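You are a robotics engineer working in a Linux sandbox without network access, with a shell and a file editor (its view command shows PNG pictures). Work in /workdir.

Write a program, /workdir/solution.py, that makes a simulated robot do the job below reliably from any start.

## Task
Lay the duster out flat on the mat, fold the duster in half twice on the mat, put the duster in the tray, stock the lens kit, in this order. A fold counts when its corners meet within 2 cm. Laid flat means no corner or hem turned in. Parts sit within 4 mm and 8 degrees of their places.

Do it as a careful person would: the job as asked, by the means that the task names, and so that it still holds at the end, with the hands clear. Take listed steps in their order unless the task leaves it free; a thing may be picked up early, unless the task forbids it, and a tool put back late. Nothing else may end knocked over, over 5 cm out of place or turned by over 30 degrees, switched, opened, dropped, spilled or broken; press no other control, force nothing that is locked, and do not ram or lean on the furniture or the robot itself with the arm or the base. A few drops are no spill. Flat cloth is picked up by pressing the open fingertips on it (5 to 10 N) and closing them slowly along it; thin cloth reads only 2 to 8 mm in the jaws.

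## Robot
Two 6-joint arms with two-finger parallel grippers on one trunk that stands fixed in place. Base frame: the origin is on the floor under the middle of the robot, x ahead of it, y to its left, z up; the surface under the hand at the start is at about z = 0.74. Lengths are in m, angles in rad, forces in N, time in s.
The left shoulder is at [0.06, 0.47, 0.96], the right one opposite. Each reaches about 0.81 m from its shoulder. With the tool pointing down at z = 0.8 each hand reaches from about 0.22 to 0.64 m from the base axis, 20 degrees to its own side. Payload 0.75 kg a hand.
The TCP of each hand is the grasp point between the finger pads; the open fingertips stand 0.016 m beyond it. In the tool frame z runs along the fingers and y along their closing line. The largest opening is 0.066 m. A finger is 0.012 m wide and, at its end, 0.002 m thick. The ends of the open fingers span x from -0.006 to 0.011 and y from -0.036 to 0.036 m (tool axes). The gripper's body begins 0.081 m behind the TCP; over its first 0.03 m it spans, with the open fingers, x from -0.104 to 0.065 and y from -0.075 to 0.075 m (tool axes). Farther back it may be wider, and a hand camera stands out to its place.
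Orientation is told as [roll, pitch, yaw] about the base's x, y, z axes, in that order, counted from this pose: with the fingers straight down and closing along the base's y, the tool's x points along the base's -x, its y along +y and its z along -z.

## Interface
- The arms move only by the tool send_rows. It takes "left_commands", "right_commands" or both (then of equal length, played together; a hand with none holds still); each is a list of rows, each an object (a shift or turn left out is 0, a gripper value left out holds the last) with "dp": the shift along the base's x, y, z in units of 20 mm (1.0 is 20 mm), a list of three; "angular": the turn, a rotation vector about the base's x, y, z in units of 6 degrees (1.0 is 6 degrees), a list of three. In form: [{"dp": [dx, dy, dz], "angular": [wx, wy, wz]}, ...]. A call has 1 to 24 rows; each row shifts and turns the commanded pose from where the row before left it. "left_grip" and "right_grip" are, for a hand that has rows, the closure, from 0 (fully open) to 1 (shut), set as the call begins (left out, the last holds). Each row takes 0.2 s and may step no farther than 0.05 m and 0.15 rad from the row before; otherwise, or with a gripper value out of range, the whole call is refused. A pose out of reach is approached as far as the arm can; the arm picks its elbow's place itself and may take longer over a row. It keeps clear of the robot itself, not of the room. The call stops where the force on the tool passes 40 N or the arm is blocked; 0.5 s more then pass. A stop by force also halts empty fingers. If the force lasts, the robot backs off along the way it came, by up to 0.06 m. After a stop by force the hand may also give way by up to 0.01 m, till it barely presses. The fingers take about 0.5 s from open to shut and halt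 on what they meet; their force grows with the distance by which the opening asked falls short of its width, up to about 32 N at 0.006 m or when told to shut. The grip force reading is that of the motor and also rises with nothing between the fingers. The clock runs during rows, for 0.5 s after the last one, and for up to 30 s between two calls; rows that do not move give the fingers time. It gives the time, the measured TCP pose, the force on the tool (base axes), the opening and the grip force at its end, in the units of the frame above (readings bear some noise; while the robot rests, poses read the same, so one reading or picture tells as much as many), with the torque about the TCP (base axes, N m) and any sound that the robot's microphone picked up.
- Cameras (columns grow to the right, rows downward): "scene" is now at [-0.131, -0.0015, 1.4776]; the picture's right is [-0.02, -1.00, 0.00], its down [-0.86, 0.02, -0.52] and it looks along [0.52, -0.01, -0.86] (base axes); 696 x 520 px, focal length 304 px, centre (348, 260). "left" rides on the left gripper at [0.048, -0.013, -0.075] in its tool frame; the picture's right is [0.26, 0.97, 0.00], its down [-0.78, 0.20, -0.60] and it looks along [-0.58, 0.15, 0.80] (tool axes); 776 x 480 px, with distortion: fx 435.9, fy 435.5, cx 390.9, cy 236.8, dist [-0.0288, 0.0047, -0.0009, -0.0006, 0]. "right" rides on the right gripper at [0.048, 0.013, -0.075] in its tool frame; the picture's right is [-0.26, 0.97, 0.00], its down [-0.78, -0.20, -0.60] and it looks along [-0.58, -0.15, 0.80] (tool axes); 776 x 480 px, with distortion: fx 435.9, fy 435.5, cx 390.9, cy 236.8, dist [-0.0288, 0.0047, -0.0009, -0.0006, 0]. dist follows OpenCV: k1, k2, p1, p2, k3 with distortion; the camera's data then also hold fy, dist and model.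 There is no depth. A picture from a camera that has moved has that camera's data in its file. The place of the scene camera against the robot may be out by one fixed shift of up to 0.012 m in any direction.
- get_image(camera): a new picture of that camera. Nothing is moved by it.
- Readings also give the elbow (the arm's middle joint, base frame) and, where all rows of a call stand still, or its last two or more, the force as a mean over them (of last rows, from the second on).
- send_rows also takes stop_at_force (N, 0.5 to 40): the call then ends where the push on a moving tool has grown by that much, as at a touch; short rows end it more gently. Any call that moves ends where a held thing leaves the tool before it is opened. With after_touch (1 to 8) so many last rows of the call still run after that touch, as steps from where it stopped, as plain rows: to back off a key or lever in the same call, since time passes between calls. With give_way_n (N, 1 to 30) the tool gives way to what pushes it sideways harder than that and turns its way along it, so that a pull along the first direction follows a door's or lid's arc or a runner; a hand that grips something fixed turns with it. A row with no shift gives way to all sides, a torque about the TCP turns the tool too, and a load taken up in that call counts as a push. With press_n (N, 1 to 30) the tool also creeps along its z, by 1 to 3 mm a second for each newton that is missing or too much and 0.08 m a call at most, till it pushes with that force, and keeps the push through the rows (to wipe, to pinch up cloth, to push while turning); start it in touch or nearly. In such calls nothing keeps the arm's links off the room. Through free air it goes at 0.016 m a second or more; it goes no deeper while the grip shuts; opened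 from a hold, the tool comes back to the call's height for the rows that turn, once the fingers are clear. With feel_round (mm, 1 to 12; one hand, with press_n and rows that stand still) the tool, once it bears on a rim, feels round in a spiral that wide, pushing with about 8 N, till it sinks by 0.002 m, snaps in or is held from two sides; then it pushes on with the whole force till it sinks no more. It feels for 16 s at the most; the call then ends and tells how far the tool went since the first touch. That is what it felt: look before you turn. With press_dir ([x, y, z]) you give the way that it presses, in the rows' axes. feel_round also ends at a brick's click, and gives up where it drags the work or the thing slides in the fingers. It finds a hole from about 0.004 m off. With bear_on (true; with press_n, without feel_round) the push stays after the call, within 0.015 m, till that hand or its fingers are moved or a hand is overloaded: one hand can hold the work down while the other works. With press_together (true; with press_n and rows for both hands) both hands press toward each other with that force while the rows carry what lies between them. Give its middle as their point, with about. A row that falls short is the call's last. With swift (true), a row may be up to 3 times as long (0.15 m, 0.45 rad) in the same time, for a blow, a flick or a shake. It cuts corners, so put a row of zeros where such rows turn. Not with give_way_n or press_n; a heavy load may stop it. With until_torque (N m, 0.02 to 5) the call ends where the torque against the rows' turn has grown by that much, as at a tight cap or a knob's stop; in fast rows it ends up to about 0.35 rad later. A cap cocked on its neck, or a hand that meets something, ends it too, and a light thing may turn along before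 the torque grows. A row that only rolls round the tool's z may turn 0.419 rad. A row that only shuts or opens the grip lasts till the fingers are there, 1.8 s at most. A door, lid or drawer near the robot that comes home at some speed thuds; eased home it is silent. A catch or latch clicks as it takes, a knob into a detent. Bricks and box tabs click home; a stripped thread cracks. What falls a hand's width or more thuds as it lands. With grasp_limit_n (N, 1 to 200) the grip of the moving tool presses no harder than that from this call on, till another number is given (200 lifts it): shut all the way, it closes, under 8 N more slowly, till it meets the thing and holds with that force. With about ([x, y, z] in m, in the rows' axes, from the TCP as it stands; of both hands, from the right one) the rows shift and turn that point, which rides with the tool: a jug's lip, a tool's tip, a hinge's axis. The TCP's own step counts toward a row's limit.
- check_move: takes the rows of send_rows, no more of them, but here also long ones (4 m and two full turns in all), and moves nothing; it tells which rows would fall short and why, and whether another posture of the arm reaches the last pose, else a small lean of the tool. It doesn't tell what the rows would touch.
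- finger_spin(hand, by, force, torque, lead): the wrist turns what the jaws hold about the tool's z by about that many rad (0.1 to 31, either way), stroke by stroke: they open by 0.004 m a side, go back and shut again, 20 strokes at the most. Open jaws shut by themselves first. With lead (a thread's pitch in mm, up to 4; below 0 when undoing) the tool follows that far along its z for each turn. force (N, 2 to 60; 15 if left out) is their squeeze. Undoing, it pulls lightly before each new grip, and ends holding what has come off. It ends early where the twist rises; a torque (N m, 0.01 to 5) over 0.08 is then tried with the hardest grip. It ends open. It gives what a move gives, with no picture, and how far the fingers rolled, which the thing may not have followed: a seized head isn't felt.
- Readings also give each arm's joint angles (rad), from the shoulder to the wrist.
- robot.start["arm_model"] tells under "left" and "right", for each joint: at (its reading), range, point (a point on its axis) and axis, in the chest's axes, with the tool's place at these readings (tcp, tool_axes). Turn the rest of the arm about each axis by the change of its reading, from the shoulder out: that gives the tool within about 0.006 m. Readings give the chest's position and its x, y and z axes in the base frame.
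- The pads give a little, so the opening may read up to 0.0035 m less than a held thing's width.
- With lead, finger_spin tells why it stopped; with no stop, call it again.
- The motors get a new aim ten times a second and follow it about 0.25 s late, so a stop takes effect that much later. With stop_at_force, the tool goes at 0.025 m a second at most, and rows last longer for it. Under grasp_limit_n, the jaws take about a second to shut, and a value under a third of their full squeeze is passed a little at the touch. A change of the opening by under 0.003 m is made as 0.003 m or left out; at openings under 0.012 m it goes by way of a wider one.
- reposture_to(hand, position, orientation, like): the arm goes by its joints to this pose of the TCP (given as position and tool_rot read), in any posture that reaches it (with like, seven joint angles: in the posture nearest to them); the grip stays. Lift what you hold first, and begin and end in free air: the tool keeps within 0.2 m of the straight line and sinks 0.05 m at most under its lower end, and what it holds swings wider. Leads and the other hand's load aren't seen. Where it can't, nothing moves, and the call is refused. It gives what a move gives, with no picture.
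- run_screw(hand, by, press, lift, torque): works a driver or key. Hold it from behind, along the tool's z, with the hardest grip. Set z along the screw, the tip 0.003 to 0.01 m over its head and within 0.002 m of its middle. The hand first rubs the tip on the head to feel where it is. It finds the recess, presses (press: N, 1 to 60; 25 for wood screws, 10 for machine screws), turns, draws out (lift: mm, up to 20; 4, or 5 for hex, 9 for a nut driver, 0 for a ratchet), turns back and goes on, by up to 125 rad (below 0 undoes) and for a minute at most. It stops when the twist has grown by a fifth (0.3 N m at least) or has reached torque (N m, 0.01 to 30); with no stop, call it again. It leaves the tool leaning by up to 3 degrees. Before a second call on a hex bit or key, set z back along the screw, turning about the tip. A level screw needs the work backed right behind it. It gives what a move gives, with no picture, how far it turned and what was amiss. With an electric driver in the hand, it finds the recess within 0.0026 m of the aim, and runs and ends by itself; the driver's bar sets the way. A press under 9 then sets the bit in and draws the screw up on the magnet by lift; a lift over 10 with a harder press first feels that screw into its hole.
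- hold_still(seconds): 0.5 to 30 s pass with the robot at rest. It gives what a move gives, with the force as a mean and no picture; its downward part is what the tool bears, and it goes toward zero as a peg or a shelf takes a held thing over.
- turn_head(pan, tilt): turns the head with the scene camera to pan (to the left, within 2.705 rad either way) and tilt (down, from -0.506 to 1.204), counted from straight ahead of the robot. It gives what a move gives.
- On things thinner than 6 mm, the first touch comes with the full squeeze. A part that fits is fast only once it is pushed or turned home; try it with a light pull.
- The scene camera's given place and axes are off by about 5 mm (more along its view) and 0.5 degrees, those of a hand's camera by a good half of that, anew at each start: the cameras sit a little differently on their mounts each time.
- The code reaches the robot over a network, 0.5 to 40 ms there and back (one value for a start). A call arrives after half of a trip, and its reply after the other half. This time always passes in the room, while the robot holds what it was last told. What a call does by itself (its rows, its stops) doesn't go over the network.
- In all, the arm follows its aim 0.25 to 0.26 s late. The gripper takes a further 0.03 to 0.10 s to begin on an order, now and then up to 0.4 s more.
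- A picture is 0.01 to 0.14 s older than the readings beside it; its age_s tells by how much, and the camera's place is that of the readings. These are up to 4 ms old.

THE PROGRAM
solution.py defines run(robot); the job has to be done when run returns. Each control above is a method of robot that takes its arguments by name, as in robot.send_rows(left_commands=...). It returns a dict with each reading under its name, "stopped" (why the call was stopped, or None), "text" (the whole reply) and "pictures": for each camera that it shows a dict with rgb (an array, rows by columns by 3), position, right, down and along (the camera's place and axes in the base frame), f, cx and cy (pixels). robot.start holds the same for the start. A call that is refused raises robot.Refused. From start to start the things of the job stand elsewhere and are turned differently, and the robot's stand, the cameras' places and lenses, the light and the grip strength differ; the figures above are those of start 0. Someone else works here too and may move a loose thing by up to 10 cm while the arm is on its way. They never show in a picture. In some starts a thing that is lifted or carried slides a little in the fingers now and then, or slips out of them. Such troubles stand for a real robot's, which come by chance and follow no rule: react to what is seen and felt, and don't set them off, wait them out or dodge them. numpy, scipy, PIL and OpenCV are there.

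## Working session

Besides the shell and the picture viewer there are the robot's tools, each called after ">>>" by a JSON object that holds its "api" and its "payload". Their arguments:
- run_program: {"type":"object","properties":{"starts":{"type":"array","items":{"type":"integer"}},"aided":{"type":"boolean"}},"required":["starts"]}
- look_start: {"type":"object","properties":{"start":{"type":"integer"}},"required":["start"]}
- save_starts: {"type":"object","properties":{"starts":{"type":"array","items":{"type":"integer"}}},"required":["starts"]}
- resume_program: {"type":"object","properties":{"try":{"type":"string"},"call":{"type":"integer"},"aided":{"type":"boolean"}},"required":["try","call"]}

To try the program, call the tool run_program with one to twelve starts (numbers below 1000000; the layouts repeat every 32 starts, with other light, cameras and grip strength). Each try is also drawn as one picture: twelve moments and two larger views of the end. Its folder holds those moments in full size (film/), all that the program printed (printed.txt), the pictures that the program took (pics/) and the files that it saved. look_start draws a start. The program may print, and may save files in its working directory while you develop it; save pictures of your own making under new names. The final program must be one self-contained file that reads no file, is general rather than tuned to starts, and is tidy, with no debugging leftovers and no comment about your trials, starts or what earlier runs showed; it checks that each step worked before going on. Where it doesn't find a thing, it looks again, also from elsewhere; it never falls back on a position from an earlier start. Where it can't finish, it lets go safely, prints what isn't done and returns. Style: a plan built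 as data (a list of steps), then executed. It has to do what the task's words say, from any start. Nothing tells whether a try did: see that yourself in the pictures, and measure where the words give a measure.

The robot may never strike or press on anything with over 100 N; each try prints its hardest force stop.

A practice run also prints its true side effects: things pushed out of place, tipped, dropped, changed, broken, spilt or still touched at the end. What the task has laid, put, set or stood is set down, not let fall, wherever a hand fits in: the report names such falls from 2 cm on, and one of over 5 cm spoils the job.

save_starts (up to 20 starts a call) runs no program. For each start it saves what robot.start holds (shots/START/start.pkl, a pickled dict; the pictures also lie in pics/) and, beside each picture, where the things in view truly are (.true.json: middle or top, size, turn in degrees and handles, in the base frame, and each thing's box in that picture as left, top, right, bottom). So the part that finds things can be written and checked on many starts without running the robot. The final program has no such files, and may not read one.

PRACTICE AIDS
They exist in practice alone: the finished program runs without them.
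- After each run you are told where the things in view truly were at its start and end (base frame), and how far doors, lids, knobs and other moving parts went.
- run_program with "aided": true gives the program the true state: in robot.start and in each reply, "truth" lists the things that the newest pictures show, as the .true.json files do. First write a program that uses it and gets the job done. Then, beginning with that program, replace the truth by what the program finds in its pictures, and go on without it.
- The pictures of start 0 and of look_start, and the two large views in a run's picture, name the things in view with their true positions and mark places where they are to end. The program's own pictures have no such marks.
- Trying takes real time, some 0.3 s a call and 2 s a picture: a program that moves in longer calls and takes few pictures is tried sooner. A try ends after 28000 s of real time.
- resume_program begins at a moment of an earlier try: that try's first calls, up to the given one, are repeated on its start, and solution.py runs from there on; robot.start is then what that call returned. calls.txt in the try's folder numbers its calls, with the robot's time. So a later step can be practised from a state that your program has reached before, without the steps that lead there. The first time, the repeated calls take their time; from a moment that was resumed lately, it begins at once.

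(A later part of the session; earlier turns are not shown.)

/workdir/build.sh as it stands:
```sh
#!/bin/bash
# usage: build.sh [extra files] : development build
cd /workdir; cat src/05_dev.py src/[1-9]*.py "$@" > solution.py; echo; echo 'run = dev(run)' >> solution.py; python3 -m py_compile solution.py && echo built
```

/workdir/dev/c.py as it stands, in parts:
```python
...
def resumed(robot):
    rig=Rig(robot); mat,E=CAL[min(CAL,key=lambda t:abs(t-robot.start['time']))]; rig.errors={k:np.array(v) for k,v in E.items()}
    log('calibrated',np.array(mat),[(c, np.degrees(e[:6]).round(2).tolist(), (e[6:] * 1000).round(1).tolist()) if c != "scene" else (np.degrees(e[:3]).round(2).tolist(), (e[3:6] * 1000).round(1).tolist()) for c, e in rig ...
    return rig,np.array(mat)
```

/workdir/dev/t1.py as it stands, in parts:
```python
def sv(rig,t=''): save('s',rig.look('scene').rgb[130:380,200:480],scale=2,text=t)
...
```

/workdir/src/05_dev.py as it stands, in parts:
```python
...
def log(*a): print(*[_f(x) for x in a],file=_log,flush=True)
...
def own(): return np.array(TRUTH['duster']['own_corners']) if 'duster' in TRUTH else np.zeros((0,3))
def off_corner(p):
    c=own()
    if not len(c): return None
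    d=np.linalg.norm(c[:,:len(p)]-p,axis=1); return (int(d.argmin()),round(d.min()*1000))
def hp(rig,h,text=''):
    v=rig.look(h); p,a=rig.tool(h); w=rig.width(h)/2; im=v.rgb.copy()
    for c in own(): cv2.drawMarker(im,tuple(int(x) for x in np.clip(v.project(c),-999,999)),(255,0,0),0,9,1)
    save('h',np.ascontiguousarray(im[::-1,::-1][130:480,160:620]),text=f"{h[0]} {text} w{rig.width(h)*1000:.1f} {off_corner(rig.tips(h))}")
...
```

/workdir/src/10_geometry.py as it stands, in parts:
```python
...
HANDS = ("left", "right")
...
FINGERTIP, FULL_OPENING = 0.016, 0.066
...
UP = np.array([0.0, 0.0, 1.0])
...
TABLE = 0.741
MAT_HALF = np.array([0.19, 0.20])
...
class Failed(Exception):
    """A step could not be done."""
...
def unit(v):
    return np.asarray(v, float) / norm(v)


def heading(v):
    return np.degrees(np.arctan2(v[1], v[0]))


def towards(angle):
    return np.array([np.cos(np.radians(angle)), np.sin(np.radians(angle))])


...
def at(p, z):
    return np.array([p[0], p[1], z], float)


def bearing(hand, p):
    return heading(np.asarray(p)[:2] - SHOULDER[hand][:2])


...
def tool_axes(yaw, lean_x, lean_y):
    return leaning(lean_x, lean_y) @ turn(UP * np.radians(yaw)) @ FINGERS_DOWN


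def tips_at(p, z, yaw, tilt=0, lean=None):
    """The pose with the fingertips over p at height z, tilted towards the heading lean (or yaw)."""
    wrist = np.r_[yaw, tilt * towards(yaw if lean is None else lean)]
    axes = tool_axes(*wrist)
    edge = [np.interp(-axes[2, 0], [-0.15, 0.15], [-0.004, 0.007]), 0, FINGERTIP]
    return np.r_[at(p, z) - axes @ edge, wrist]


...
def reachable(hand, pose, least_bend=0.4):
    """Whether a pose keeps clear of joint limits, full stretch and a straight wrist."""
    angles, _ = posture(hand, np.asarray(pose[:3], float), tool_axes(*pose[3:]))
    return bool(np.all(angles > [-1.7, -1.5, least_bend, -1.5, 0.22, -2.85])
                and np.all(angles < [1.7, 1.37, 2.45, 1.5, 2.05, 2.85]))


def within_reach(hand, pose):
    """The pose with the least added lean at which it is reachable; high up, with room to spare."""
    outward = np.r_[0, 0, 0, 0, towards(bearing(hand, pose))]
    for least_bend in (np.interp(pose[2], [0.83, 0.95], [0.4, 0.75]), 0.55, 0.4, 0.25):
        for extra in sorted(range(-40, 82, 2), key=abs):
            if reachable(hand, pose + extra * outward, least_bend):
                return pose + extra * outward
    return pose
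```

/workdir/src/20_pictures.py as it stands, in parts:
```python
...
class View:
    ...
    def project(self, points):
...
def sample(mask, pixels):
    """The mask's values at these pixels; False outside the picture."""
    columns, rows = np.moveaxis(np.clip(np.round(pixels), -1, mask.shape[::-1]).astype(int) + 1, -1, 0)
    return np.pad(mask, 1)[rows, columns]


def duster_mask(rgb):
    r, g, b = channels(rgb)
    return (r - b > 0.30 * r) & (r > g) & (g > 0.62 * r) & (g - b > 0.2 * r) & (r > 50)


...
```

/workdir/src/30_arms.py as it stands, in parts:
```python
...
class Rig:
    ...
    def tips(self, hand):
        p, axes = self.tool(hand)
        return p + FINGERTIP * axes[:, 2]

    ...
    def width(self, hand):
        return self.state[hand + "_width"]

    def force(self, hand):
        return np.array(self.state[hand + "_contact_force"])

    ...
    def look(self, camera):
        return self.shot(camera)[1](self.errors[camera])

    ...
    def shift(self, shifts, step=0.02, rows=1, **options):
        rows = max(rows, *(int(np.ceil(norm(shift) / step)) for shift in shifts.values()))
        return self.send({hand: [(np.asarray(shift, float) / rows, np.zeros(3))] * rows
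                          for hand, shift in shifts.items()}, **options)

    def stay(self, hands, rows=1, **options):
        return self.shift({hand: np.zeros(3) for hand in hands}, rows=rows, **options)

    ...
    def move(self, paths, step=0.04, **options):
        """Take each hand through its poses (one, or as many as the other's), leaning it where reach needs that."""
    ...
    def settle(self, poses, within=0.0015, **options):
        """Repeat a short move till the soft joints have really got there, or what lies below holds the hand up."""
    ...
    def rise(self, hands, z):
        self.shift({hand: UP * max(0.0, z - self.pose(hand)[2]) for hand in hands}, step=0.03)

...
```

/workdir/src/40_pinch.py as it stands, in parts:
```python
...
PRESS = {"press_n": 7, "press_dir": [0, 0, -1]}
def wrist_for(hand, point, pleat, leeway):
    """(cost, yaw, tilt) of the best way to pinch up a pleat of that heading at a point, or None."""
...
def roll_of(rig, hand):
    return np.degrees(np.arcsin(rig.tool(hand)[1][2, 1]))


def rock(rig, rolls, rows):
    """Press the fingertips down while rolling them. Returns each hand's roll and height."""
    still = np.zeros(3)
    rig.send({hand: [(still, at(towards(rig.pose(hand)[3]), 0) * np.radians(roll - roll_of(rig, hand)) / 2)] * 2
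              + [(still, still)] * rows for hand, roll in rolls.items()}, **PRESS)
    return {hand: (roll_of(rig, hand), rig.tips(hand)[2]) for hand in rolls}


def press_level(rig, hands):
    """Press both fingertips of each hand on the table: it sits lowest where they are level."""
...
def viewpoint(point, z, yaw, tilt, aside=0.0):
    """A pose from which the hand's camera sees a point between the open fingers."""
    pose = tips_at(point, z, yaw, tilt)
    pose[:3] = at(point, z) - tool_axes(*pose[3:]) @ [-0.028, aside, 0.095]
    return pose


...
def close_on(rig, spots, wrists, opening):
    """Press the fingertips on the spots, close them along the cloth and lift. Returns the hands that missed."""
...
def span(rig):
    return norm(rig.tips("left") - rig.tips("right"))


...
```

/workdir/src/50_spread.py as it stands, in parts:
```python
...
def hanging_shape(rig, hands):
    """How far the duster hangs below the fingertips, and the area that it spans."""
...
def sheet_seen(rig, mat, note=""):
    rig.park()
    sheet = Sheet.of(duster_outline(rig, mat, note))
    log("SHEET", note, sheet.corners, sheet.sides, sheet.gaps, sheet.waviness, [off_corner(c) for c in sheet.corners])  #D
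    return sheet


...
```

```bash
cd /workdir; cat src/50_spread.py src/60_fold.py
```

```text
# ---------------------------------------------------------------- spreading the duster

def duster_outline(rig, mat, note=""):
    """The duster's outline on the table, as the scene camera sees it."""
    view = rig.look("scene")
    chart = view.from_above(mat, 0.33, 0.0015, TABLE + 0.002)
    mask = largest(opened(duster_mask(chart.rgb), 3))
    if mask.sum() < 500:
        raise Failed("the duster is not in sight")
    outline = outline_of(chart, mask)
    vp(view, chart, f"{note} A={area_of(outline):.4f}", [tip.point for tip in tips_of(outline)])  #D
    return outline


def area_of(outline):
    return cv2.contourArea(outline.astype(np.float32))


def hanging_shape(rig, hands):
    """How far the duster hangs below the fingertips, and the area that it spans."""
    top = np.mean([rig.tips(hand) for hand in hands], axis=0)
    view = rig.look("scene")
    frame = [top + [0, y, z] for y, z in [(-0.25, 0.02), (0.25, 0.02), (0.25, -0.55), (-0.25, -0.55)]]
    below = cv2.fillConvexPoly(np.zeros(view.rgb.shape[:2]), view.project(frame).round().astype(np.int32), 1) > 0
    pixels = pixels_of(largest(opened(duster_mask(view.rgb), 2) & below))
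    if len(pixels) < 50:
        return SIDE, 0.0
    rays = view.rays(pixels)
    points = view.position + rays * (top[0] - view.position[0]) / rays[:, :1]
    area = area_of(cv2.convexHull(points[:, 1:].astype(np.float32)))
    save("s", view.rgb[0:360, 170:530], [view.project(c) - [170, 0] for c in own()], f"D={top[2] - points[:, 2].min():.3f} A={area:.3f} {[off_corner(rig.tips(h)) for h in hands]}")  #D
    return np.clip(top[2] - points[:, 2].min(), 0.15, 0.43), area


def hands_holding(rig):
    return [hand for hand in HANDS if holding(rig, hand)]


def take_an_end(rig, mat):
    """Pinch any end of the duster with the left hand."""
    rig.park()
    options = []
    for tip in tips_of(duster_outline(rig, mat, "start"), bluntest=160):
        wrist = Hold.across(tip).wrist("left")
        if wrist is not None and tip.point[1] > mat[1] - MAT_HALF[1] + 0.02:
            options.append((tip.angle + wrist[0], tip))
    if options:
        pinch(rig, {"left": Hold.across(min(options, key=lambda option: option[0])[1])})


def hand_over(rig, mat):
    """Trail the duster out with the left hand and take its trailing tip with the right.

    Returns the length of cloth between the hands.
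    """
    landing = np.array([mat[0] - 0.15, min(mat[1] - 0.12, 0.13)])
    way = towards(45)
    rig.park(["right"])
    rig.move({"left": [tips_at(rig.tips("left"), max(0.95, rig.tips("left")[2]), rig.pose("left")[3]),
                       tips_at(landing + [0, 0.03], 1.23, -45, 50)]})
    rig.stay(["left"], rows=4)
    length, _ = hanging_shape(rig, ["left"])
    pulled = length - 0.11
    rig.move({"left": [tips_at(landing - 0.07 * way, TABLE + length + 0.02, -45, 40),
                       tips_at(landing + 0.03 * way, TABLE + length - 0.07, -45, 30),
                       tips_at(landing + pulled * way, TABLE + 0.06, -30, 10)]}, step=0.03)
    for _ in range(4):
        if not holding(rig, "left"):
            return 0.0
        outline = duster_outline(rig, mat, "trailed")
        short = landing @ way - np.min(outline @ way)
        if short < 0.012:
            break
        pulled += min(short, 0.07)
        rig.move({"left": tips_at(landing + pulled * way, TABLE + 0.06, -30, 10)}, step=0.02)
    tips = [tip for tip in tips_of(outline, bluntest=150) if Hold.across(tip).wrist("right")]
    if tips:
        pinch(rig, {"right": Hold.across(min(tips, key=lambda tip: tip.point @ way))})
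    return span(rig)


def abreast(rig, hands, y, width, x, z, tilt, lean=None):
    """Poses for the hands on a line across the table, the right one at y."""
    poses = {}
    for hand in hands:
        pose = rig.pose(hand)
        p = (x, y + width if hand == "left" else y)
        yaw = 85 if hand == "right" or pose[3] > bearing(hand, pose) + 20 else -90
        poses[hand] = tips_at(p, z, yaw, tilt, bearing(hand, p) if lean is None else lean)
    return poses


def carry(rig, hands, y, width, stations, **options):
    poses = [abreast(rig, hands, y, width, *station) for station in stations]
    rig.move({hand: [pose[hand] for pose in poses] for hand in hands}, **options)


def hang(rig, mat, hands):
    """Hang the duster taut from the hands. Returns its width, depth and area."""
    width = min(span(rig), 0.40) - 0.01 if len(hands) == 2 else 0.0
    hung = abreast(rig, hands, min(mat[1] - 0.14, 0.06), width, mat[0] - 0.04, 1.15 if width else 1.2, 35)
    rig.move({hand: [rig.pose(hand) + np.r_[0.10 * UP, 0, 0, 0], hung[hand]] for hand in hands})
    if width:
        width = stretch(rig, 0.43) - 0.006
    else:
        rig.stay(hands, rows=4)
    return (width, *hanging_shape(rig, hands))


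def farthest_x(y):
    """How far ahead the right hand gets at y when it is raised."""
    return SHOULDER["right"][0] + np.sqrt(0.755 ** 2 - (y - SHOULDER["right"][1]) ** 2)


def lay(rig, hands, y, width, depth, touch, ending):
    """Let the hanging cloth touch down at x = touch and trail it towards the robot through the last stations."""
    touch = min(touch, farthest_x(y))
    log("LAY", width, depth, y, touch)  #D
    carry(rig, hands, y, width, [(touch, TABLE + depth + 0.04, 35), (touch - 0.06, TABLE + depth - 0.03, 35), *ending],
          step=0.025)


def next_corner(rig, outline):
    """The trailing tip that most likely ends the hem that starts in the right hand."""
    held = rig.tips("right")[:2]
    options = []
    for tip in tips_of(outline):
        hem = tip.point - held
        if hem[0] > 0.1 and norm(hem) > 0.2 and Hold.across(tip).wrist("left"):
            options.append((max(0, abs(norm(hem) - SIDE + 0.015) - 0.015) * 1000
                            + 0.5 * abs(tip.angle - 90) + 0.5 * heading(hem), tip))
    log("NEXT", [(cost, tip.point, norm(tip.point - held), tip.angle, off_corner(tip.point)) for cost, tip in options])  #D
    return min(options, key=lambda option: option[0])[1] if options else None


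def take_next_corner(rig, mat, hands, width, depth):
    """Lay the hanging cloth down, and take its trailing corner with the left hand."""
    y = np.clip(max(mat[1] - 0.15, 0.03), mat[1] - 0.18, mat[1] + 0.25 - width)
    near = mat[0] - MAT_HALF[0]
    rest = max(0.02, depth - 0.24)
    lay(rig, hands, y, width, depth, near + depth + 0.07, [(near + 0.03, TABLE + rest + 0.03, 25), (near, TABLE + rest, 25)])
    if "left" in hands:
        let_go(rig, ["left"])
    rig.park(["left"])
    if holding(rig, "right"):
        corner = next_corner(rig, duster_outline(rig, mat, "laid"))
        if corner is None:
            let_go(rig, ["right"])
        else:
            pinch(rig, {"left": Hold.across(corner)})


def lay_over_edge(rig, mat, width, depth):
    """Trail the hanging cloth out till its held hem is past the table's edge, where it unfurls when let go."""
    edge = mat[0] - MAT_HALF[0] - 0.025
    lay(rig, HANDS, mat[1] - 0.16, width, depth, edge + 0.40,
        [(edge + 0.03, TABLE + 0.08, 10), (edge - 0.04, TABLE + 0.06, 20, 180), (edge - 0.04, TABLE + 0.016, 30, 180)])
    rig.stay(HANDS, grip=dict.fromkeys(HANDS, 0.03))
    rig.shift({hand: np.array([0.04, 0, 0.08]) for hand in HANDS})


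def open_out(rig, mat):
    """Pass the duster from corner to corner till it hangs open, and lay it with two free corners within reach."""
    rounds = 0
    for _ in range(14):
        hands = hands_holding(rig)
        log("ROUND", rig.state["time"], hands, rounds)  #D
        if not hands:
            take_an_end(rig, mat)
        elif hands == ["left"]:
            rounds = 0
            if hand_over(rig, mat) < 0.25 and holding(rig, "right"):
                let_go(rig, ["left"])
                rig.park(["left"])
        else:
            width, depth, area = hang(rig, mat, hands)
            if hands_holding(rig) != hands:
                continue
            if area > 0.064 and len(hands) == 2:
                lay_over_edge(rig, mat, width, depth)
                return
            if len(hands) == 2 and (rounds >= 1 or width < 0.2):
                let_go(rig, ["right"])
                continue
            rounds += len(hands) == 2
            take_next_corner(rig, mat, hands, width, depth)
    raise Failed("the duster would not open")


def far_corners(outline):
    """The left and right end of the far hem, or None."""
    middle = outline.mean(0)
    options = []
    for left, right in permutations(tips_of(outline, bluntest=145), 2):
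        hem = left.point - right.point
        ahead = towards(heading(hem) - 90)
        if 0.22 < norm(hem) < 0.34 and ahead[0] > 0.75 and (left.point - middle) @ ahead > 0.03:
            options.append((abs(norm(hem) - SIDE) * 1000 + 0.5 * (abs(left.angle - 90) + abs(right.angle - 90))
                            + 500 * np.max((outline - left.point) @ ahead), left, right))
    return min(options, key=lambda option: option[0])[1:] if options else None


def turn_over(rig, mat):
    """Hang the duster by its far hem and trail it out till that hem drops over the table's edge."""
    rig.park()
    corners = far_corners(duster_outline(rig, mat, "open"))
    if corners is None:
        return False
    along = unit(corners[0].point - corners[1].point)
    ahead = towards(heading(along) - 90)
    holds = {hand: Hold(Tip(tip.point, unit(ahead + SIDE_OF[hand] * along), 90), heading(along),
                        -0.005 * ahead - 0.02 * SIDE_OF[hand] * along) for hand, tip in zip(HANDS, corners)}
    if not all(hold.wrist(hand) for hand, hold in holds.items()) or not pinch(rig, holds):
        return False
    width, depth, area = hang(rig, mat, HANDS)
    if area < 0.064 or len(hands_holding(rig)) < 2:
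        return False
    lay_over_edge(rig, mat, width, depth)
    return True


def draw_onto_mat(rig, mat):
    """Pull the duster onto the mat by its far corners."""
    for _ in range(10):
        rig.park()
        corners = far_corners(duster_outline(rig, mat, "draw"))
        if corners is None:
            return
        strokes = {}
        for hand, tip in zip(HANDS, corners):
            goal = mat + [SIDE - MAT_HALF[0] + 0.004, -0.034 + SIDE_OF[hand] * (SIDE / 2 - 0.003)]
            strokes[hand] = (tip.point - [0.009, 0.009 * SIDE_OF[hand]], goal - tip.point)
        if max(norm(shift) for _, shift in strokes.values()) < 0.01:
            return
        start, shift = strokes["right"]
        share = next((share for share in np.arange(1, 0.25, -0.05) if stroke_wrist("right", start, share * shift)), 0)
        log("DRAW", strokes, share)  #D
        if share * norm(shift) > 0.02:
            drag(rig, {hand: (start, share * shift) for hand, (start, shift) in strokes.items()})
        else:
            (_, ahead), (start, shift) = sorted(strokes.values(), key=lambda stroke: norm(stroke[1]))
            drag(rig, {"left": (start, shift * min(1, 1 - (norm(ahead) - 0.02) / norm(shift)))})


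@dataclass
class Sheet:
    """The four-sided figure that an outline follows; corners run far left, far right, near right, near left."""
    corners: np.ndarray
    gaps: np.ndarray
    waviness: float

    @classmethod
    def of(cls, outline):
        box = cv2.boxPoints(cv2.minAreaRect(outline.astype(np.float32))).astype(float)
        box = box[np.argsort(-wrap(heading((box - box.mean(0)).T) + 90))]
        corners = np.roll(box, -np.argmax(box @ [1, 1]), 0)
        for tolerance in (0.015, 0.005):
            lines = []
            for start, end in zip(corners, np.roll(corners, -1, 0)):
                along = unit(end - start)
                s, d = ((outline - start) @ np.c_[along, along[::-1] * [-1, 1]]).T
                near = (np.abs(d) < tolerance) & (s > 0.012) & (s < norm(end - start) - 0.012)
                slope, offset = np.polyfit(s[near], d[near], 1) if near.sum() > 15 else (0, 0)
                normal = along[::-1] * [-1, 1] - slope * along
                lines.append(np.r_[normal, normal @ start + offset])
            lines = np.array(lines)
            corners = np.array([np.linalg.solve(lines[[i - 1, i], :2], lines[[i - 1, i], 2]) for i in range(4)])
        return cls(corners, np.array([norm(outline - corner, axis=1).min() for corner in corners]),
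                   np.abs(outline @ lines[:, :2].T - lines[:, 2]).min(1).max())

    @property
    def sides(self):
        return norm(np.roll(self.corners, -1, 0) - self.corners, axis=1)


def sheet_seen(rig, mat, note=""):
    rig.park()
    sheet = Sheet.of(duster_outline(rig, mat, note))
    log("SHEET", note, sheet.corners, sheet.sides, sheet.gaps, sheet.waviness, [off_corner(c) for c in sheet.corners])  #D
    return sheet


def lies_flat(sheet):
    return np.all(np.abs(sheet.sides - SIDE) < 0.012) and sheet.gaps.max() < 0.012 and sheet.waviness < 0.01


def spread(rig, mat):
    open_out(rig, mat)
    for _ in range(3):
        if turn_over(rig, mat):
            draw_onto_mat(rig, mat)
            if lies_flat(sheet_seen(rig, mat, "flat?")):
                return
            raise Failed("not flat")  #D
        else:
            open_out(rig, mat)
    raise Failed("the duster would not lie flat")


# ---------------------------------------------------------------- folding

def pinch_line(rig, spots, pleat, opening):
    """Pinch up a pleat of that heading at each hand's spot. True if every hand has it."""
    wrists = {hand: wrist_for(hand, spot, pleat, 10) for hand, spot in spots.items()}
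    if not all(wrists.values()):
        raise Failed("the duster is out of reach")
    wrists = {hand: wrist[1:] for hand, wrist in wrists.items()}
    rig.move({hand: tips_at(spot, 0.88, *wrists[hand]) for hand, spot in spots.items()})
    return not close_on(rig, spots, wrists, opening)


def trail_down(rig, ys, touch, end, floor=TABLE):
    """Lift a pleat till the cloth hangs free, and trail it down from x = touch to x = end, each hand at its y."""
    yaws = {hand: 90 if hand == "right" else -90 for hand in ys}
    lifted = {hand: np.r_[rig.pose(hand)[:2], 0.93, rig.pose(hand)[3:]] for hand in ys}
    course = [(1, 0.17, 0), (1, 0.145, 0), (0.75, 0.115, 5), (0.45, 0.07, 15), (0.2, 0.035, 22), (0, 0.016, 25)]
    paths = {hand: [tips_at((end + share * (touch - end), y), floor + height, yaws[hand], tilt, 0)
                    for share, height, tilt in course] for hand, y in ys.items()}
    rig.move({hand: [lifted[hand], path[0]] for hand, path in paths.items()}, step=0.025)
    hanging_shape(rig, list(ys)); log("HUNG", own())  #D
    rig.move({hand: path[1:] for hand, path in paths.items()}, step=0.015)
    rig.settle({hand: path[-1] for hand, path in paths.items()}, 0.004)
    hanging_shape(rig, list(ys)); log("DOWN", own())  #D
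    rig.stay(ys, grip=dict.fromkeys(ys, 0.02))
    rig.shift({hand: np.array([-0.03, 0, 0.0]) for hand in ys}, step=0.01)
    rig.rise(ys, 0.86)


def fold_once(rig, mat):
    far_left, far_right, near_right, near_left = sheet_seen(rig, mat, "before").corners
    left, right = (far_left + near_left) / 2, (far_right + near_right) / 2
    along = unit(left - right)
    if not pinch_line(rig, {"left": left - 0.018 * along, "right": right + 0.018 * along}, heading(along), 0.048):
        raise Failed("missed")
    y = max(rig.tips("right")[1], mat[1] - 0.17)
    trail_down(rig, {"left": y + span(rig), "right": y}, min(mat[0] + 0.13, farthest_x(y) - 0.04), mat[0] - 0.135)


def fold_twice(rig, mat):
    far_left, far_right, near_right, near_left = sheet_seen(rig, mat, "once").corners
    far, near = (far_left + far_right) / 2, (near_left + near_right) / 2
    if not pinch_line(rig, {"left": (far + near) / 2}, heading(far - near), 0.06):
        raise Failed("missed")
    trail_down(rig, {"left": min(mat[1] - 0.05, 0.19)}, mat[0] + 0.13, mat[0] - 0.135)


def put_in_tray(rig, mat):
    far_left, far_right, near_right, near_left = sheet_seen(rig, mat, "twice").corners
    along = unit(near_left - near_right)
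    spot = (near_left + near_right) / 2 + 0.02 * towards(heading(along) - 90)
    if not pinch_line(rig, {"right": spot}, heading(along), 0.05):
        raise Failed("missed")
    middle = mat + [-0.06, -0.325]
    trail_down(rig, {"right": middle[1]}, middle[0] + 0.11, middle[0] - 0.055, TABLE + 0.004)
    rig.park()
    save("s", rig.look("scene").rgb[130:380, 330:580], scale=2); log("END", own())  #D
```

```bash
cd /workdir; cat dev/t1.py dev/x7.py dev/x6.py dev/m.py dev/cal.py; cat dev/c.py | cut -c1-300; ls runs | tail -30; cat runs/028_start1/log.txt | cut -c1-220 | tail -60
```

```text
def sv(rig,t=''): save('s',rig.look('scene').rgb[130:380,200:480],scale=2,text=t)
def trial(rig,name,spot,yaw,tilt,opening,mode,lift=0.03,h='left',lean=None,back=True):
    H=[h]; pose=tips_at(np.array(spot),TABLE+0.009,yaw,tilt,lean); P=PRESS
    rig.move({h:[pose+np.r_[z*UP,0,0,0] for z in (0.09,0.04,0.012)]},grip={h:opening}); rig.settle({h:pose},0.002); press_level(rig,H)
    hp(rig,h,name); log('TRIAL',name,'at',rig.tips(h),rig.force(h)); t=rig.state['time']
    if mode=='F': rig.stay(H,grip={h:0.012},**P); rig.shift({h:0.001*UP},rows=3,grip={h:0})
    if mode=='G': rig.stay(H,grip={h:0},grasp_limit_n=30,**P)
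    if mode=='H': rig.shift({h:np.array([0.001,0,0])},rows=6,grip={h:0},**P)
    w=(rig.width(h),rig.state[h+'_grip_force'],rig.state['time']-t)
    rig.shift({h:lift*UP}); rig.stay(H); hp(rig,h,name); sv(rig,name); log('TRIAL',name,mode,w,rig.width(h),rig.state[h+'_grip_force'],own())
    if back: rig.shift({h:(0.004-lift)*UP}); rig.stay(H,grip={h:0.04}); rig.rise(H,0.84)
def run(robot):
    rig,mat=resumed(robot); H=['left']; h='left'
    # scoop at y=0.157
    w=0.04; t=35
    def pose(x,z,w):
        p=tips_at((x,0.157),z,-90,t,0); a=tool_axes(*p[3:]); s=np.sign(a[2,1]); p[:3]+=a[:,1]*s*w/2; return p
    rig.move({h:[pose(0.295,0.83,w),pose(0.295,TABLE+0.015,w)]},grip={h:w}); rig.settle({h:pose(0.295,TABLE+0.007,w)},0.002)
    rig.stay(H,rows=5,**dict(PRESS,press_n=3)); hp(rig,h,'down'); log('AT',rig.pose(h),pose(0.295,TABLE,w))
    rig.shift({h:np.array([0.055,0,0])},step=0.006,**dict(PRESS,press_n=2)); hp(rig,h,'in'); sv(rig,'in'); log('AT',rig.pose(h),own())
    a=rig.tool(h)[1]; d=-a[:,1]*np.sign(a[2,1])*w/2
    rig.shift({h:d*0.8},rows=3,grip={h:0},grasp_limit_n=30); hp(rig,h,'shut'); log('AT',rig.pose(h),rig.width(h),rig.state['left_grip_force'])
    rig.shift({h:0.05*UP}); hp(rig,h); sv(rig,'up'); log('AT',rig.width(h),own())
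    rig.shift({h:0.05*UP}); sv(rig,'up'); log('AT',rig.width(h),own())
    rig.shift({h:0.05*UP}); sv(rig,'up'); log('AT',rig.width(h),own())
    rig.shift({h:0.15*UP}); sv(rig,'up'); log('AT',rig.width(h),own())
def run(robot):
    rig=Rig(robot); mat=survey(rig); spread(rig,mat); fold_once(rig,mat); fold_twice(rig,mat); put_in_tray(rig,mat)
import sys,glob,os,re
from PIL import Image, ImageDraw
# m.py run cols width prefixes [first last] : montage in shooting order; cols=0 gives one row per start
run,cols,w,pre=sys.argv[1],int(sys.argv[2]),int(sys.argv[3]),sys.argv[4].split(',')
lo,hi=(int(sys.argv[5]),int(sys.argv[6])) if len(sys.argv)>5 else (0,999)
ds=[d for r in run.split(',') for d in sorted(glob.glob('/workdir/runs/'+(r+'_*' if '_' not in r else r.replace('_','_start'))),key=lambda d:int(d.split('start')[1]))]
num=lambda f:int(f[-7:-4])
rows=[sorted([f for p in pre for f in glob.glob(f'{d}/{p}_[0-9][0-9][0-9].png') if lo<=num(f)<=hi],key=num) for d in ds]
if cols: rows=[r[i:i+cols] for r in rows for i in range(0,len(r),cols)]
rows=[r for r in rows if r]
def load(f):
    im=Image.open(f).convert('RGB'); im=im.resize((w,int(im.size[1]*w/im.size[0])),Image.LANCZOS)
    ImageDraw.Draw(im).text((3,2),f.split('start')[1].replace('/',' ')[:-4],fill=(255,0,255)); return im
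ims=[[load(f) for f in r] for r in rows]; hs=[max(i.size[1] for i in r) for r in ims]
W=Image.new('RGB',(w*max(map(len,rows)),sum(hs)))
for y,r in enumerate(ims):
    for x,im in enumerate(r): W.paste(im,(x*w,sum(hs[:y])))
W.save('/workdir/pics/a.png'); print(W.size)
# cal.py RUN:CALL ... : prints a snippet with each try's calibration, keyed by the time at that call
import sys,re,ast,numpy as np
out={}
for a in sys.argv[1:]:
    r,c=a.split(':'); d='/workdir/runs/'+r.replace('_','_start')
    t=[float(l.split()[1]) for l in open(d+'/calls.txt') if l.split()[0]==c][0]
    l=[l for l in open(d+'/log.txt') if l.startswith('calibrated')][0]
    mat,e=ast.literal_eval('('+l[len('calibrated'):l.index('rms')].strip().replace('] [[','], [[',1)+')')
    E={'scene':np.r_[np.radians(e[0][0]),np.array(e[0][1])/1000,0,0,0].round(5).tolist()}
    for h,j,p in e[1:]: E[h]=np.r_[np.radians(j),np.array(p)/1000].round(5).tolist()
    out[t]=(mat,E)
print('CAL=',out)
print('''def resumed(robot):
    rig=Rig(robot); mat,E=CAL[min(CAL,key=lambda t:abs(t-robot.start['time']))]; rig.errors={k:np.array(v) for k,v in E.items()}
    log('calibrated',np.array(mat),[(c, np.degrees(e[:6]).round(2).tolist(), (e[6:] * 1000).round(1).tolist()) if c != "scene" else (np.degrees(e[:3]).round(2).tolist(), (e[3:6] * 1000).round(1).tolist()) for c, e in rig.errors.items()],'rms')
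    return rig,np.array(mat)''')
CAL= {235.3: ([0.461, 0.189], {'scene': [0.00087, -0.00209, 0.00192, -0.0083, 0.0006, 0.005, 0.0, 0.0, 0.0], 'left': [0.02321, -0.00663, 0.00017, -0.04206, 0.02705, -0.03648, 0.0061, -0.0004, -0.0065], 'right': [0.00035, -0.01012, 0.01274, 0.00279, -0.00384, -0.00087, 0.0041, 0.0007, -0.001]}), 191.
def resumed(robot):
    rig=Rig(robot); mat,E=CAL[min(CAL,key=lambda t:abs(t-robot.start['time']))]; rig.errors={k:np.array(v) for k,v in E.items()}
    log('calibrated',np.array(mat),[(c, np.degrees(e[:6]).round(2).tolist(), (e[6:] * 1000).round(1).tolist()) if c != "scene" else (np.degrees(e[:3]).round(2).tolist(), (e[3:6] * 1000).round(1).tolist()) for c, e in rig.errors.items()],'rms')
    return rig,np.array(mat)
016_start0
017_start0
018_start0
018_start1
018_start12
018_start2
018_start30
018_start4
019_start12
020_start4
021_start1
021_start12
021_start2
021_start30
021_start5
021_start8
022_start0
022_start1
022_start12
022_start2
022_start30
022_start4
022_start5
022_start8
023_start1
024_start1
025_start1
026_start1
027_start1
028_start1
calibrated [0.461, 0.189] [[[0.05, -0.12, 0.11], [-8.3, 0.6, 5.0]], ['left', [1.33, -0.38, 0.01, -2.41, 1.55, -2.09], [6.1, -0.4, -6.5]], ['right', [0.02, -0.58, 0.73, 0.16, -0.22, -0.05], [4.1, 0.7, -1.0]]] rms
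  > 1 239.0 l [0.304, 0.157, 0.798] [-89, 34, -1] F[0.8, 0.0, 1.0] w0.0397/0.0  SHORT h, approached as far as the arm can: row 16 (row 16: the arm would meet the robot's body; short by 0.01 m and 0.0 rad) right_position:
  > 2 239.8 l [0.304, 0.157, 0.798] [-89, 34, -1] F[0.1, 0.4, 1.7] w0.0397/0.0  SHORT ach, approached as far as the arm can: row 1 (row 1: the arm would meet the robot's body; short by 0.013 m and 0.017 rad) right_positi
  > 3 240.5 l [0.304, 0.157, 0.798] [-89, 34, -1] F[0.2, -0.7, 0.7] w0.0397/0.1  SHORT ach, approached as far as the arm can: row 1 (row 1: the arm would meet the robot's body; short by 0.013 m and 0.017 rad) right_posit
  > 4 241.2 l [0.304, 0.157, 0.798] [-89, 34, -1] F[1.0, -0.7, 1.2] w0.0397/0.1  SHORT ach, approached as far as the arm can: row 1 (row 1: the arm would meet the robot's body; short by 0.013 m and 0.017 rad) right_posit
  > 5 241.9 l [0.304, 0.157, 0.798] [-89, 34, -1] F[0.6, -0.1, 1.5] w0.0397/0.1  SHORT ach, approached as far as the arm can: row 1 (row 1: the arm would meet the robot's body; short by 0.013 m and 0.017 rad) right_posit
  > 6 242.6 l [0.304, 0.157, 0.797] [-89, 34, -1] F[-1.0, 0.5, 1.3] w0.0397/0.1  SHORT ach, approached as far as the arm can: row 1 (row 1: the arm would meet the robot's body; short by 0.0 m and 0.0 rad) right_position:
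  pic h_001 l down w39.7 (2, 215) rt 8
AT [0.304, 0.157, 0.797, -89.384, 34.446, -0.996] [0.302, 0.156, 0.766, -90.0, 35.0, 0.0]
  > 8 245.2 l [0.353, 0.16, 0.783] [-89, 34, -1] F[-1.1, 2.6, 1.6] w0.0397/0.0  
  pic h_002 l in w39.7 (2, 178) rt 11
  pic s_003 in rt 12
AT [0.353, 0.16, 0.783, -89.266, 34.015, -0.876] [[0.478, 0.003, 0.741], [0.444, -0.011, 0.741], [0.466, 0.301, 0.741], [0.468, 0.317, 0.741]]
  > 11 246.4 l [0.347, 0.155, 0.778] [-89, 35, -1] F[0.0, -1.3, 2.0] w0.0/26.0  
  pic h_004 l shut w0.0 (2, 185) rt 14
AT [0.347, 0.155, 0.778, -89.292, 34.74, -1.348] 0.0 26.0
  > 13 247.5 l [0.344, 0.159, 0.816] [-89, 34, 0] F[1.5, -1.3, -1.4] w0.0/25.6  
  pic h_005 l  w0.0 (2, 192) rt 15
  pic s_006 up rt 15
AT 0.0 [[0.478, 0.003, 0.741], [0.444, -0.011, 0.741], [0.466, 0.301, 0.741], [0.468, 0.317, 0.741]]
  > 16 248.7 l [0.34, 0.162, 0.862] [-90, 33, 0] F[-0.7, 1.6, -1.5] w0.0/25.7  
  pic s_007 up rt 17
AT 0.0 [[0.478, 0.003, 0.741], [0.444, -0.011, 0.741], [0.466, 0.301, 0.741], [0.468, 0.317, 0.741]]
  > 18 249.8 l [0.339, 0.16, 0.911] [-90, 32, 0] F[0.6, 0.4, -1.8] w0.0/25.8  
  pic s_008 up rt 18
AT 0.0 [[0.478, 0.003, 0.741], [0.444, -0.011, 0.741], [0.466, 0.301, 0.741], [0.468, 0.317, 0.741]]
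  > 20 252.0 l [0.337, 0.154, 1.059] [-91, 31, -1] F[0.3, -0.1, -2.0] w0.0/26.1  
  pic s_009 up rt 20
AT 0.0 [[0.478, 0.003, 0.741], [0.444, -0.011, 0.741], [0.466, 0.301, 0.741], [0.468, 0.317, 0.741]]
```

```bash
cd /workdir; cat > dev/x7.py <<'E'
def clamp(rig,name,edge,inward,w,gap,follow,yaw,h='left',tilt=0,lift=0.04,bias=0,back=True):
    H=[h]; edge=np.array(edge); inward=np.array(inward,float)
    pose=tips_at(edge+inward*(w/2-gap),TABLE+0.009,yaw,tilt)
    rig.move({h:[pose+np.r_[z*UP,0,0,0] for z in (0.09,0.04,0.012)]},grip={h:w}); rig.settle({h:pose},0.002); press_level(rig,H)
    if bias:
        s=np.sign(towards(yaw+90)@inward); rock(rig,{h:roll_of(rig,h)+s*bias},2)
    hp(rig,h,name); start=rig.tips(h)[:2]; log('TRIAL',name,'at',rig.tips(h),rig.force(h),roll_of(rig,h))
    if follow:
        for o in np.arange(w-0.009,0.010,-0.009):
            rig.shift({h:at(start+inward*follow*(w-o)/2-rig.tips(h)[:2],0)},rows=2,grip={h:o},**PRESS)
        hp(rig,h,name)
    rig.stay(H,grip={h:0},grasp_limit_n=30,**PRESS); w0=rig.width(h)
    rig.shift({h:lift*UP}); rig.stay(H); hp(rig,h,name); sv(rig,name); log('TRIAL',name,w0,rig.width(h),rig.state[h+'_grip_force'],own())
    if back: rig.shift({h:(0.004-lift)*UP}); rig.stay(H,grip={h:0.04}); rig.rise(H,0.84)
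def edge_x(rig,y,near):
    h='left'; rig.move({h:viewpoint(np.array([0.315 if near else 0.47,y]),TABLE,-90,0)},grip={h:0.066}); v=rig.look(h)
    xs=np.arange(0.27,0.53,0.0005); m=sample(duster_mask(v.rgb),v.project(np.c_[xs,0*xs+y,0*xs+TABLE+0.002]))
    x=xs[m][0 if near else -1]; log('EDGE',y,x); return x
def run(robot):
    rig,mat=resumed(robot)
    rig.move({'left':tips_at((0.35,0.2),0.9,-90)})
    clamp(rig,'crease follow',(edge_x(rig,0.26,1),0.26),(1,0),0.045,0.008,1,-90)
    clamp(rig,'crease plain',(edge_x(rig,0.06,1),0.06),(1,0),0.045,0.008,0,-90)
    clamp(rig,'open follow',(edge_x(rig,0.17,0),0.17),(-1,0),0.05,0.006,1,-90,bias=1,lift=0.07)
E
./build.sh dev/c.py dev/t1.py dev/x7.py
```

```text
built
```

>>> {"api": "resume_program", "payload": {"try": "024_start1", "call": 165, "aided": true}}

```text
start 1: the program ran to its end; ended at 297 s after 61 calls; force stops 0; side effects: none; picture: runs/029_start1/film.png
truly, at the start (base frame, m): duster middle [0.448, 0.166, 0.763], its own corners [[0.369, 0.222, 0.741], [0.459, 0.182, 0.742], [0.532, 0.06, 0.741], [0.54, 0.192, 0.742]], 20% lying open; mat top [0.463, 0.189, 0.741], turned -90.0 degrees; tray top [0.403, -0.136, 0.744], turned -90.0 degrees; lens spray bottle middle [0.439, -0.324, 0.788], turned 95.0 degrees; lens brush middle [0.584, -0.278, 0.79], turned -62.0 degrees; air blower middle [0.647, -0.208, 0.79], turned 89.0 degrees; swab tube middle [0.651, -0.292, 0.78], turned 47.0 degrees; tray middle [0.435, -0.136, 0.752], turned -90.0 degrees
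truly, at the end (base frame, m): duster middle [0.39, 0.161, 0.745], its own corners [[0.486, 0.041, 0.741], [0.443, -0.001, 0.741], [0.467, 0.301, 0.743], [0.47, 0.296, 0.742]], 47% lying open; mat top [0.463, 0.189, 0.741], turned -90.0 degrees; tray top [0.403, -0.138, 0.744], turned -91.0 degrees; lens spray bottle middle [0.439, -0.324, 0.788], turned 95.0 degrees; lens brush middle [0.584, -0.278, 0.79], turned -62.0 degrees; air blower middle [0.647, -0.208, 0.79], turned 89.0 degrees; swab tube middle [0.651, -0.292, 0.78], turned 47.0 degrees; tray middle [0.435, -0.138, 0.752], turned -91.0 degrees; thumb nut middle [0.423, 0.534, 0.747], turned -90.0 degrees; thumb nut middle [0.348, 0.534, 0.747], turned -90.0 degrees; clamp bar middle [0.538, 0.539, 0.744], turned 0.0 degrees; thumb nut middle [0.383, 0.599, 0.747], turned -90.0 degrees
```

```bash
cd /workdir; grep -v '  pic' runs/029_start1/log.txt | cut -c1-200 | grep -v '^  >' ; python3 dev/m.py 029 4 440 h,s
```

```text
calibrated [0.461, 0.189] [[[0.05, -0.12, 0.11], [-8.3, 0.6, 5.0]], ['left', [1.33, -0.38, 0.01, -2.41, 1.55, -2.09], [6.1, -0.4, -6.5]], ['right', [0.02, -0.58, 0.73, 0.16, -0.22, -0.05], [4.1, 0.7, 
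EDGE 0.26 0.314
level {'left': 1.8516} {'left': [1.9537, 0.7431]}
TRIAL crease follow at [0.328, 0.255, 0.743] [-2.3, 1.5, 4.4] 1.9537
TRIAL crease follow 0.0025 0.0019 5.8 [[0.473, 0.012, 0.741], [0.44, -0.009, 0.741], [0.466, 0.302, 0.744], [0.451, 0.317, 0.741]]
EDGE 0.06 0.271
level {'left': 2.2843} {'left': [2.4673, 0.7434]}
TRIAL crease plain at [0.282, 0.061, 0.743] [-1.3, 2.5, 2.1] 2.4673
TRIAL crease plain 0.0 0.0 25.7 [[0.473, 0.011, 0.742], [0.439, -0.009, 0.741], [0.466, 0.302, 0.743], [0.45, 0.321, 0.741]]
EDGE 0.17 0.472
level {'left': -1.4647} {'left': [-1.1271, 0.744]}
TRIAL open follow at [0.448, 0.17, 0.744] [-4.9, 4.2, 9.5] -2.1725
TRIAL open follow 0.0019 0.0019 32.9 [[0.485, 0.041, 0.741], [0.443, -0.001, 0.741], [0.467, 0.301, 0.742], [0.467, 0.298, 0.743]]
(1760, 1176)
```

View /workdir/pics/a.png

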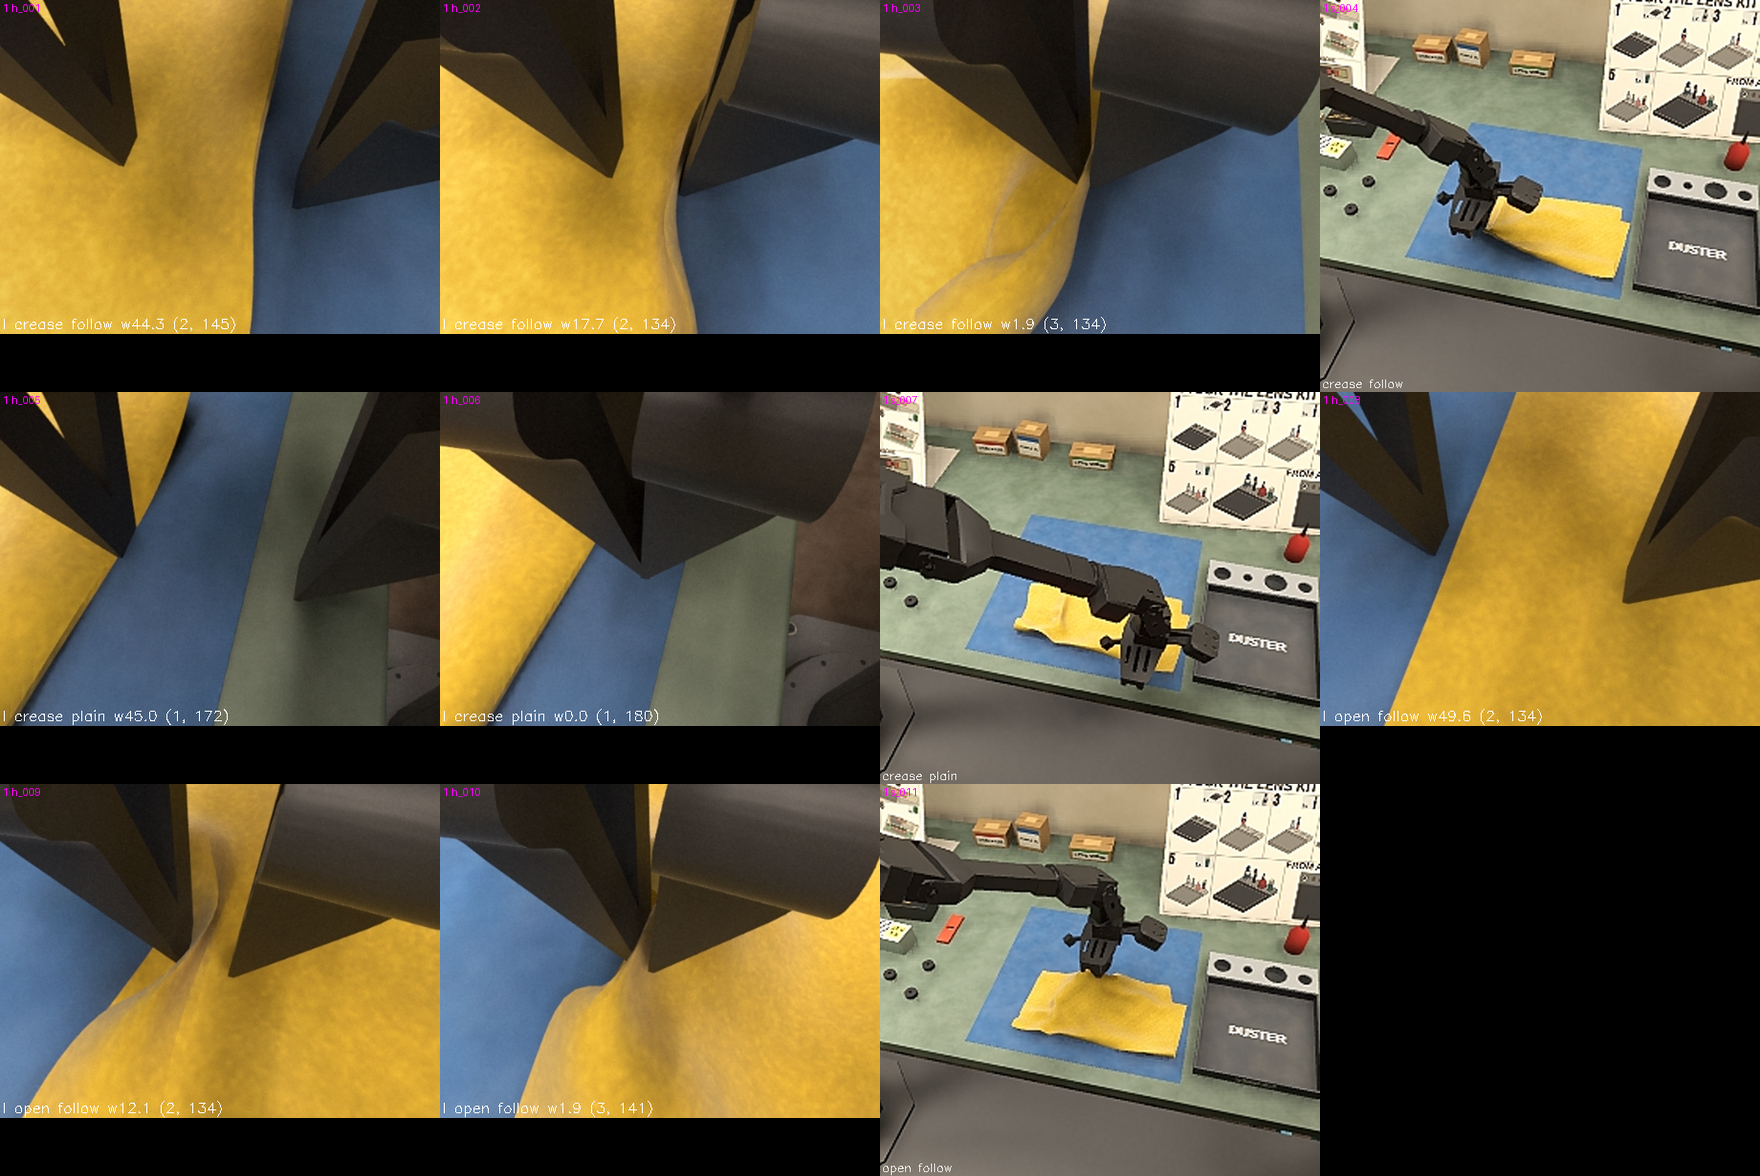

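```bash
cd /workdir; python3 - <<'E'
import re
p='src/10_geometry.py'; s=open(p).read()
old=s[s.index('def within_reach'):]
new='''def leant(pose, lean):
    """The pose with that much more lean, turned about the fingertips."""
    wrist = pose[3:] + np.r_[0, lean]
    return np.r_[pose[:3] + FINGERTIP * (tool_axes(*pose[3:]) - tool_axes(*wrist))[:, 2], wrist]


def within_reach(hand, pose):
    """The pose with the least added lean at which it is reachable; high up, with room to spare."""
    outward = towards(bearing(hand, pose))
    for least_bend in (np.interp(pose[2], [0.83, 0.95], [0.4, 0.75]), 0.55, 0.4, 0.25):
        for extra in sorted(range(-40, 82, 2), key=abs):
            if reachable(hand, leant(pose, extra * outward), least_bend):
                return leant(pose, extra * outward)
    return pose
'''
open(p,'w').write(s.replace(old,new))
E
cat > src/60_fold.py <<'E'


# ---------------------------------------------------------------- folding

def pinch_at(rig, spots, wrists, opening=0.048):
    """Pinch up a pleat at each hand's spot. True if every hand has it."""
    rig.move({hand: tips_at(spot, 0.88, *wrists[hand]) for hand, spot in spots.items()})
    return not close_on(rig, spots, wrists, opening)


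def crest_poses(right, along, width, z, wrists, lean=(0, 0)):
    """Poses with the fingertips on a level line that starts at the right hand; wrists are (turn, tilt) against it."""
    return {hand: leant(tips_at(right + width * towards(along) * (hand == "left"), z, along + wrists[hand][0],
                                wrists[hand][1], along), np.array(lean)) for hand in HANDS}


def trail_down(rig, along, end, way, run, wrists, floor=TABLE):
    """Lift the held crest till the cloth hangs free, turn it to the heading along, and trail it down.

    The right hand travels in the direction way for the length run, and ends over end.
    """
    right, line = rig.tips("right")[:2], (rig.tips("left") - rig.tips("right"))[:2]
    width, begun = norm(line) + 0.002, heading(line)
    stations = [crest_poses(right, begun, width, 0.92, wrists)]
    stations += [crest_poses(right + share * (end - run * way - right), begun + share * (along - begun), width, 0.92, wrists)
                 for share in np.linspace(0, 1, 7)[1:]]
    rig.move({hand: [station[hand] for station in stations] for hand in HANDS}, step=0.025)
    hanging_shape(rig, HANDS); log("HUNG", own(), span(rig), width)  #D
    course = [(1, 0.145, 0), (0.75, 0.118, 5), (0.45, 0.075, 12), (0.2, 0.035, 18), (0, 0.014, 20)]
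    stations = [crest_poses(end - share * run * way, along, width, floor + height, wrists, -tilt * way)
                for share, height, tilt in course]
    rig.move({hand: [station[hand] for station in stations] for hand in HANDS}, step=0.015)
    rig.settle(stations[-1], 0.004)
    hanging_shape(rig, HANDS); log("DOWN", own(), span(rig))  #D
    rig.stay(HANDS, grip=dict.fromkeys(HANDS, 0.02))
    rig.shift({hand: at(0.02 * way, 0.01) for hand in HANDS}, step=0.01)
    rig.rise(HANDS, 0.86)


def fold_once(rig, mat):
    far_left, far_right, near_right, near_left = sheet_seen(rig, mat, "before").corners
    far_left, far_right, near_right, near_left = [own()[off_corner(c)[0], :2] for c in (far_left, far_right, near_right, near_left)]  #D
    left, right = (far_left + near_left) / 2, (far_right + near_right) / 2
    along = unit(left - right)
    spots = {"left": left - 0.012 * along, "right": right + 0.012 * along}
    tilt = wrist_for("right", spots["right"], heading(along), 0)[2]
    if not pinch_at(rig, spots, {"left": (heading(along), 10), "right": (heading(along), tilt)}):
        raise Failed("missed")
    end = np.array([mat[0] - MAT_HALF[0] + 0.025, max(mat[1] - MAT_HALF[1] + 0.035, 0.02)])
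    trail_down(rig, 0, end, towards(-90), 0.2, {"left": (0, 10), "right": (0, 10)})
E
cat > dev/x7.py <<'E'
def run(robot):
    rig,mat=resumed(robot); fold_once(rig,mat); sheet_seen(rig,mat,'once'); sv(rig)
E
./build.sh dev/c.py dev/t1.py dev/x7.py
```

```text
built
```

>>> {"api": "resume_program", "payload": {"try": "024_start1", "call": 134, "aided": true}}

```text
start 1: the program ran to its end; ended at 241 s after 31 calls; force stops 0; side effects: none; picture: runs/030_start1/film.png
truly, at the start (base frame, m): duster middle [0.448, 0.166, 0.763], its own corners [[0.369, 0.222, 0.741], [0.459, 0.182, 0.742], [0.532, 0.06, 0.741], [0.54, 0.192, 0.742]], 20% lying open; mat top [0.463, 0.189, 0.741], turned -90.0 degrees; tray top [0.403, -0.136, 0.744], turned -90.0 degrees; lens spray bottle middle [0.439, -0.324, 0.788], turned 95.0 degrees; lens brush middle [0.584, -0.278, 0.79], turned -62.0 degrees; air blower middle [0.647, -0.208, 0.79], turned 89.0 degrees; swab tube middle [0.651, -0.292, 0.78], turned 47.0 degrees; tray middle [0.435, -0.136, 0.752], turned -90.0 degrees
truly, at the end (base frame, m): duster middle [0.443, 0.085, 0.743], its own corners [[0.284, 0.158, 0.746], [0.287, 0.159, 0.747], [0.6, 0.158, 0.743], [0.599, 0.158, 0.742]], 50% lying open; mat top [0.463, 0.189, 0.741], turned -90.0 degrees; tray top [0.403, -0.138, 0.744], turned -91.0 degrees; lens spray bottle middle [0.439, -0.324, 0.788], turned 95.0 degrees; lens brush middle [0.584, -0.278, 0.79], turned -62.0 degrees; air blower middle [0.647, -0.208, 0.79], turned 89.0 degrees; swab tube middle [0.651, -0.292, 0.78], turned 47.0 degrees; thumb nut middle [0.348, 0.534, 0.747], turned -90.0 degrees; thumb nut middle [0.423, 0.534, 0.747], turned -90.0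 degrees; thumb nut middle [0.383, 0.599, 0.747], turned -90.0 degrees; screw terminal middle [0.323, 0.684, 0.756], turned -90.0 degrees; screw terminal middle [0.323, 0.716, 0.756], turned -90.0 degrees; tray middle [0.435, -0.138, 0.752], turned -91.0 degrees; supply module middle [0.473, 0.644, 0.761], turned -95.0 degrees; clamp bar middle [0.538, 0.539, 0.744], turned 0.0 degrees
```

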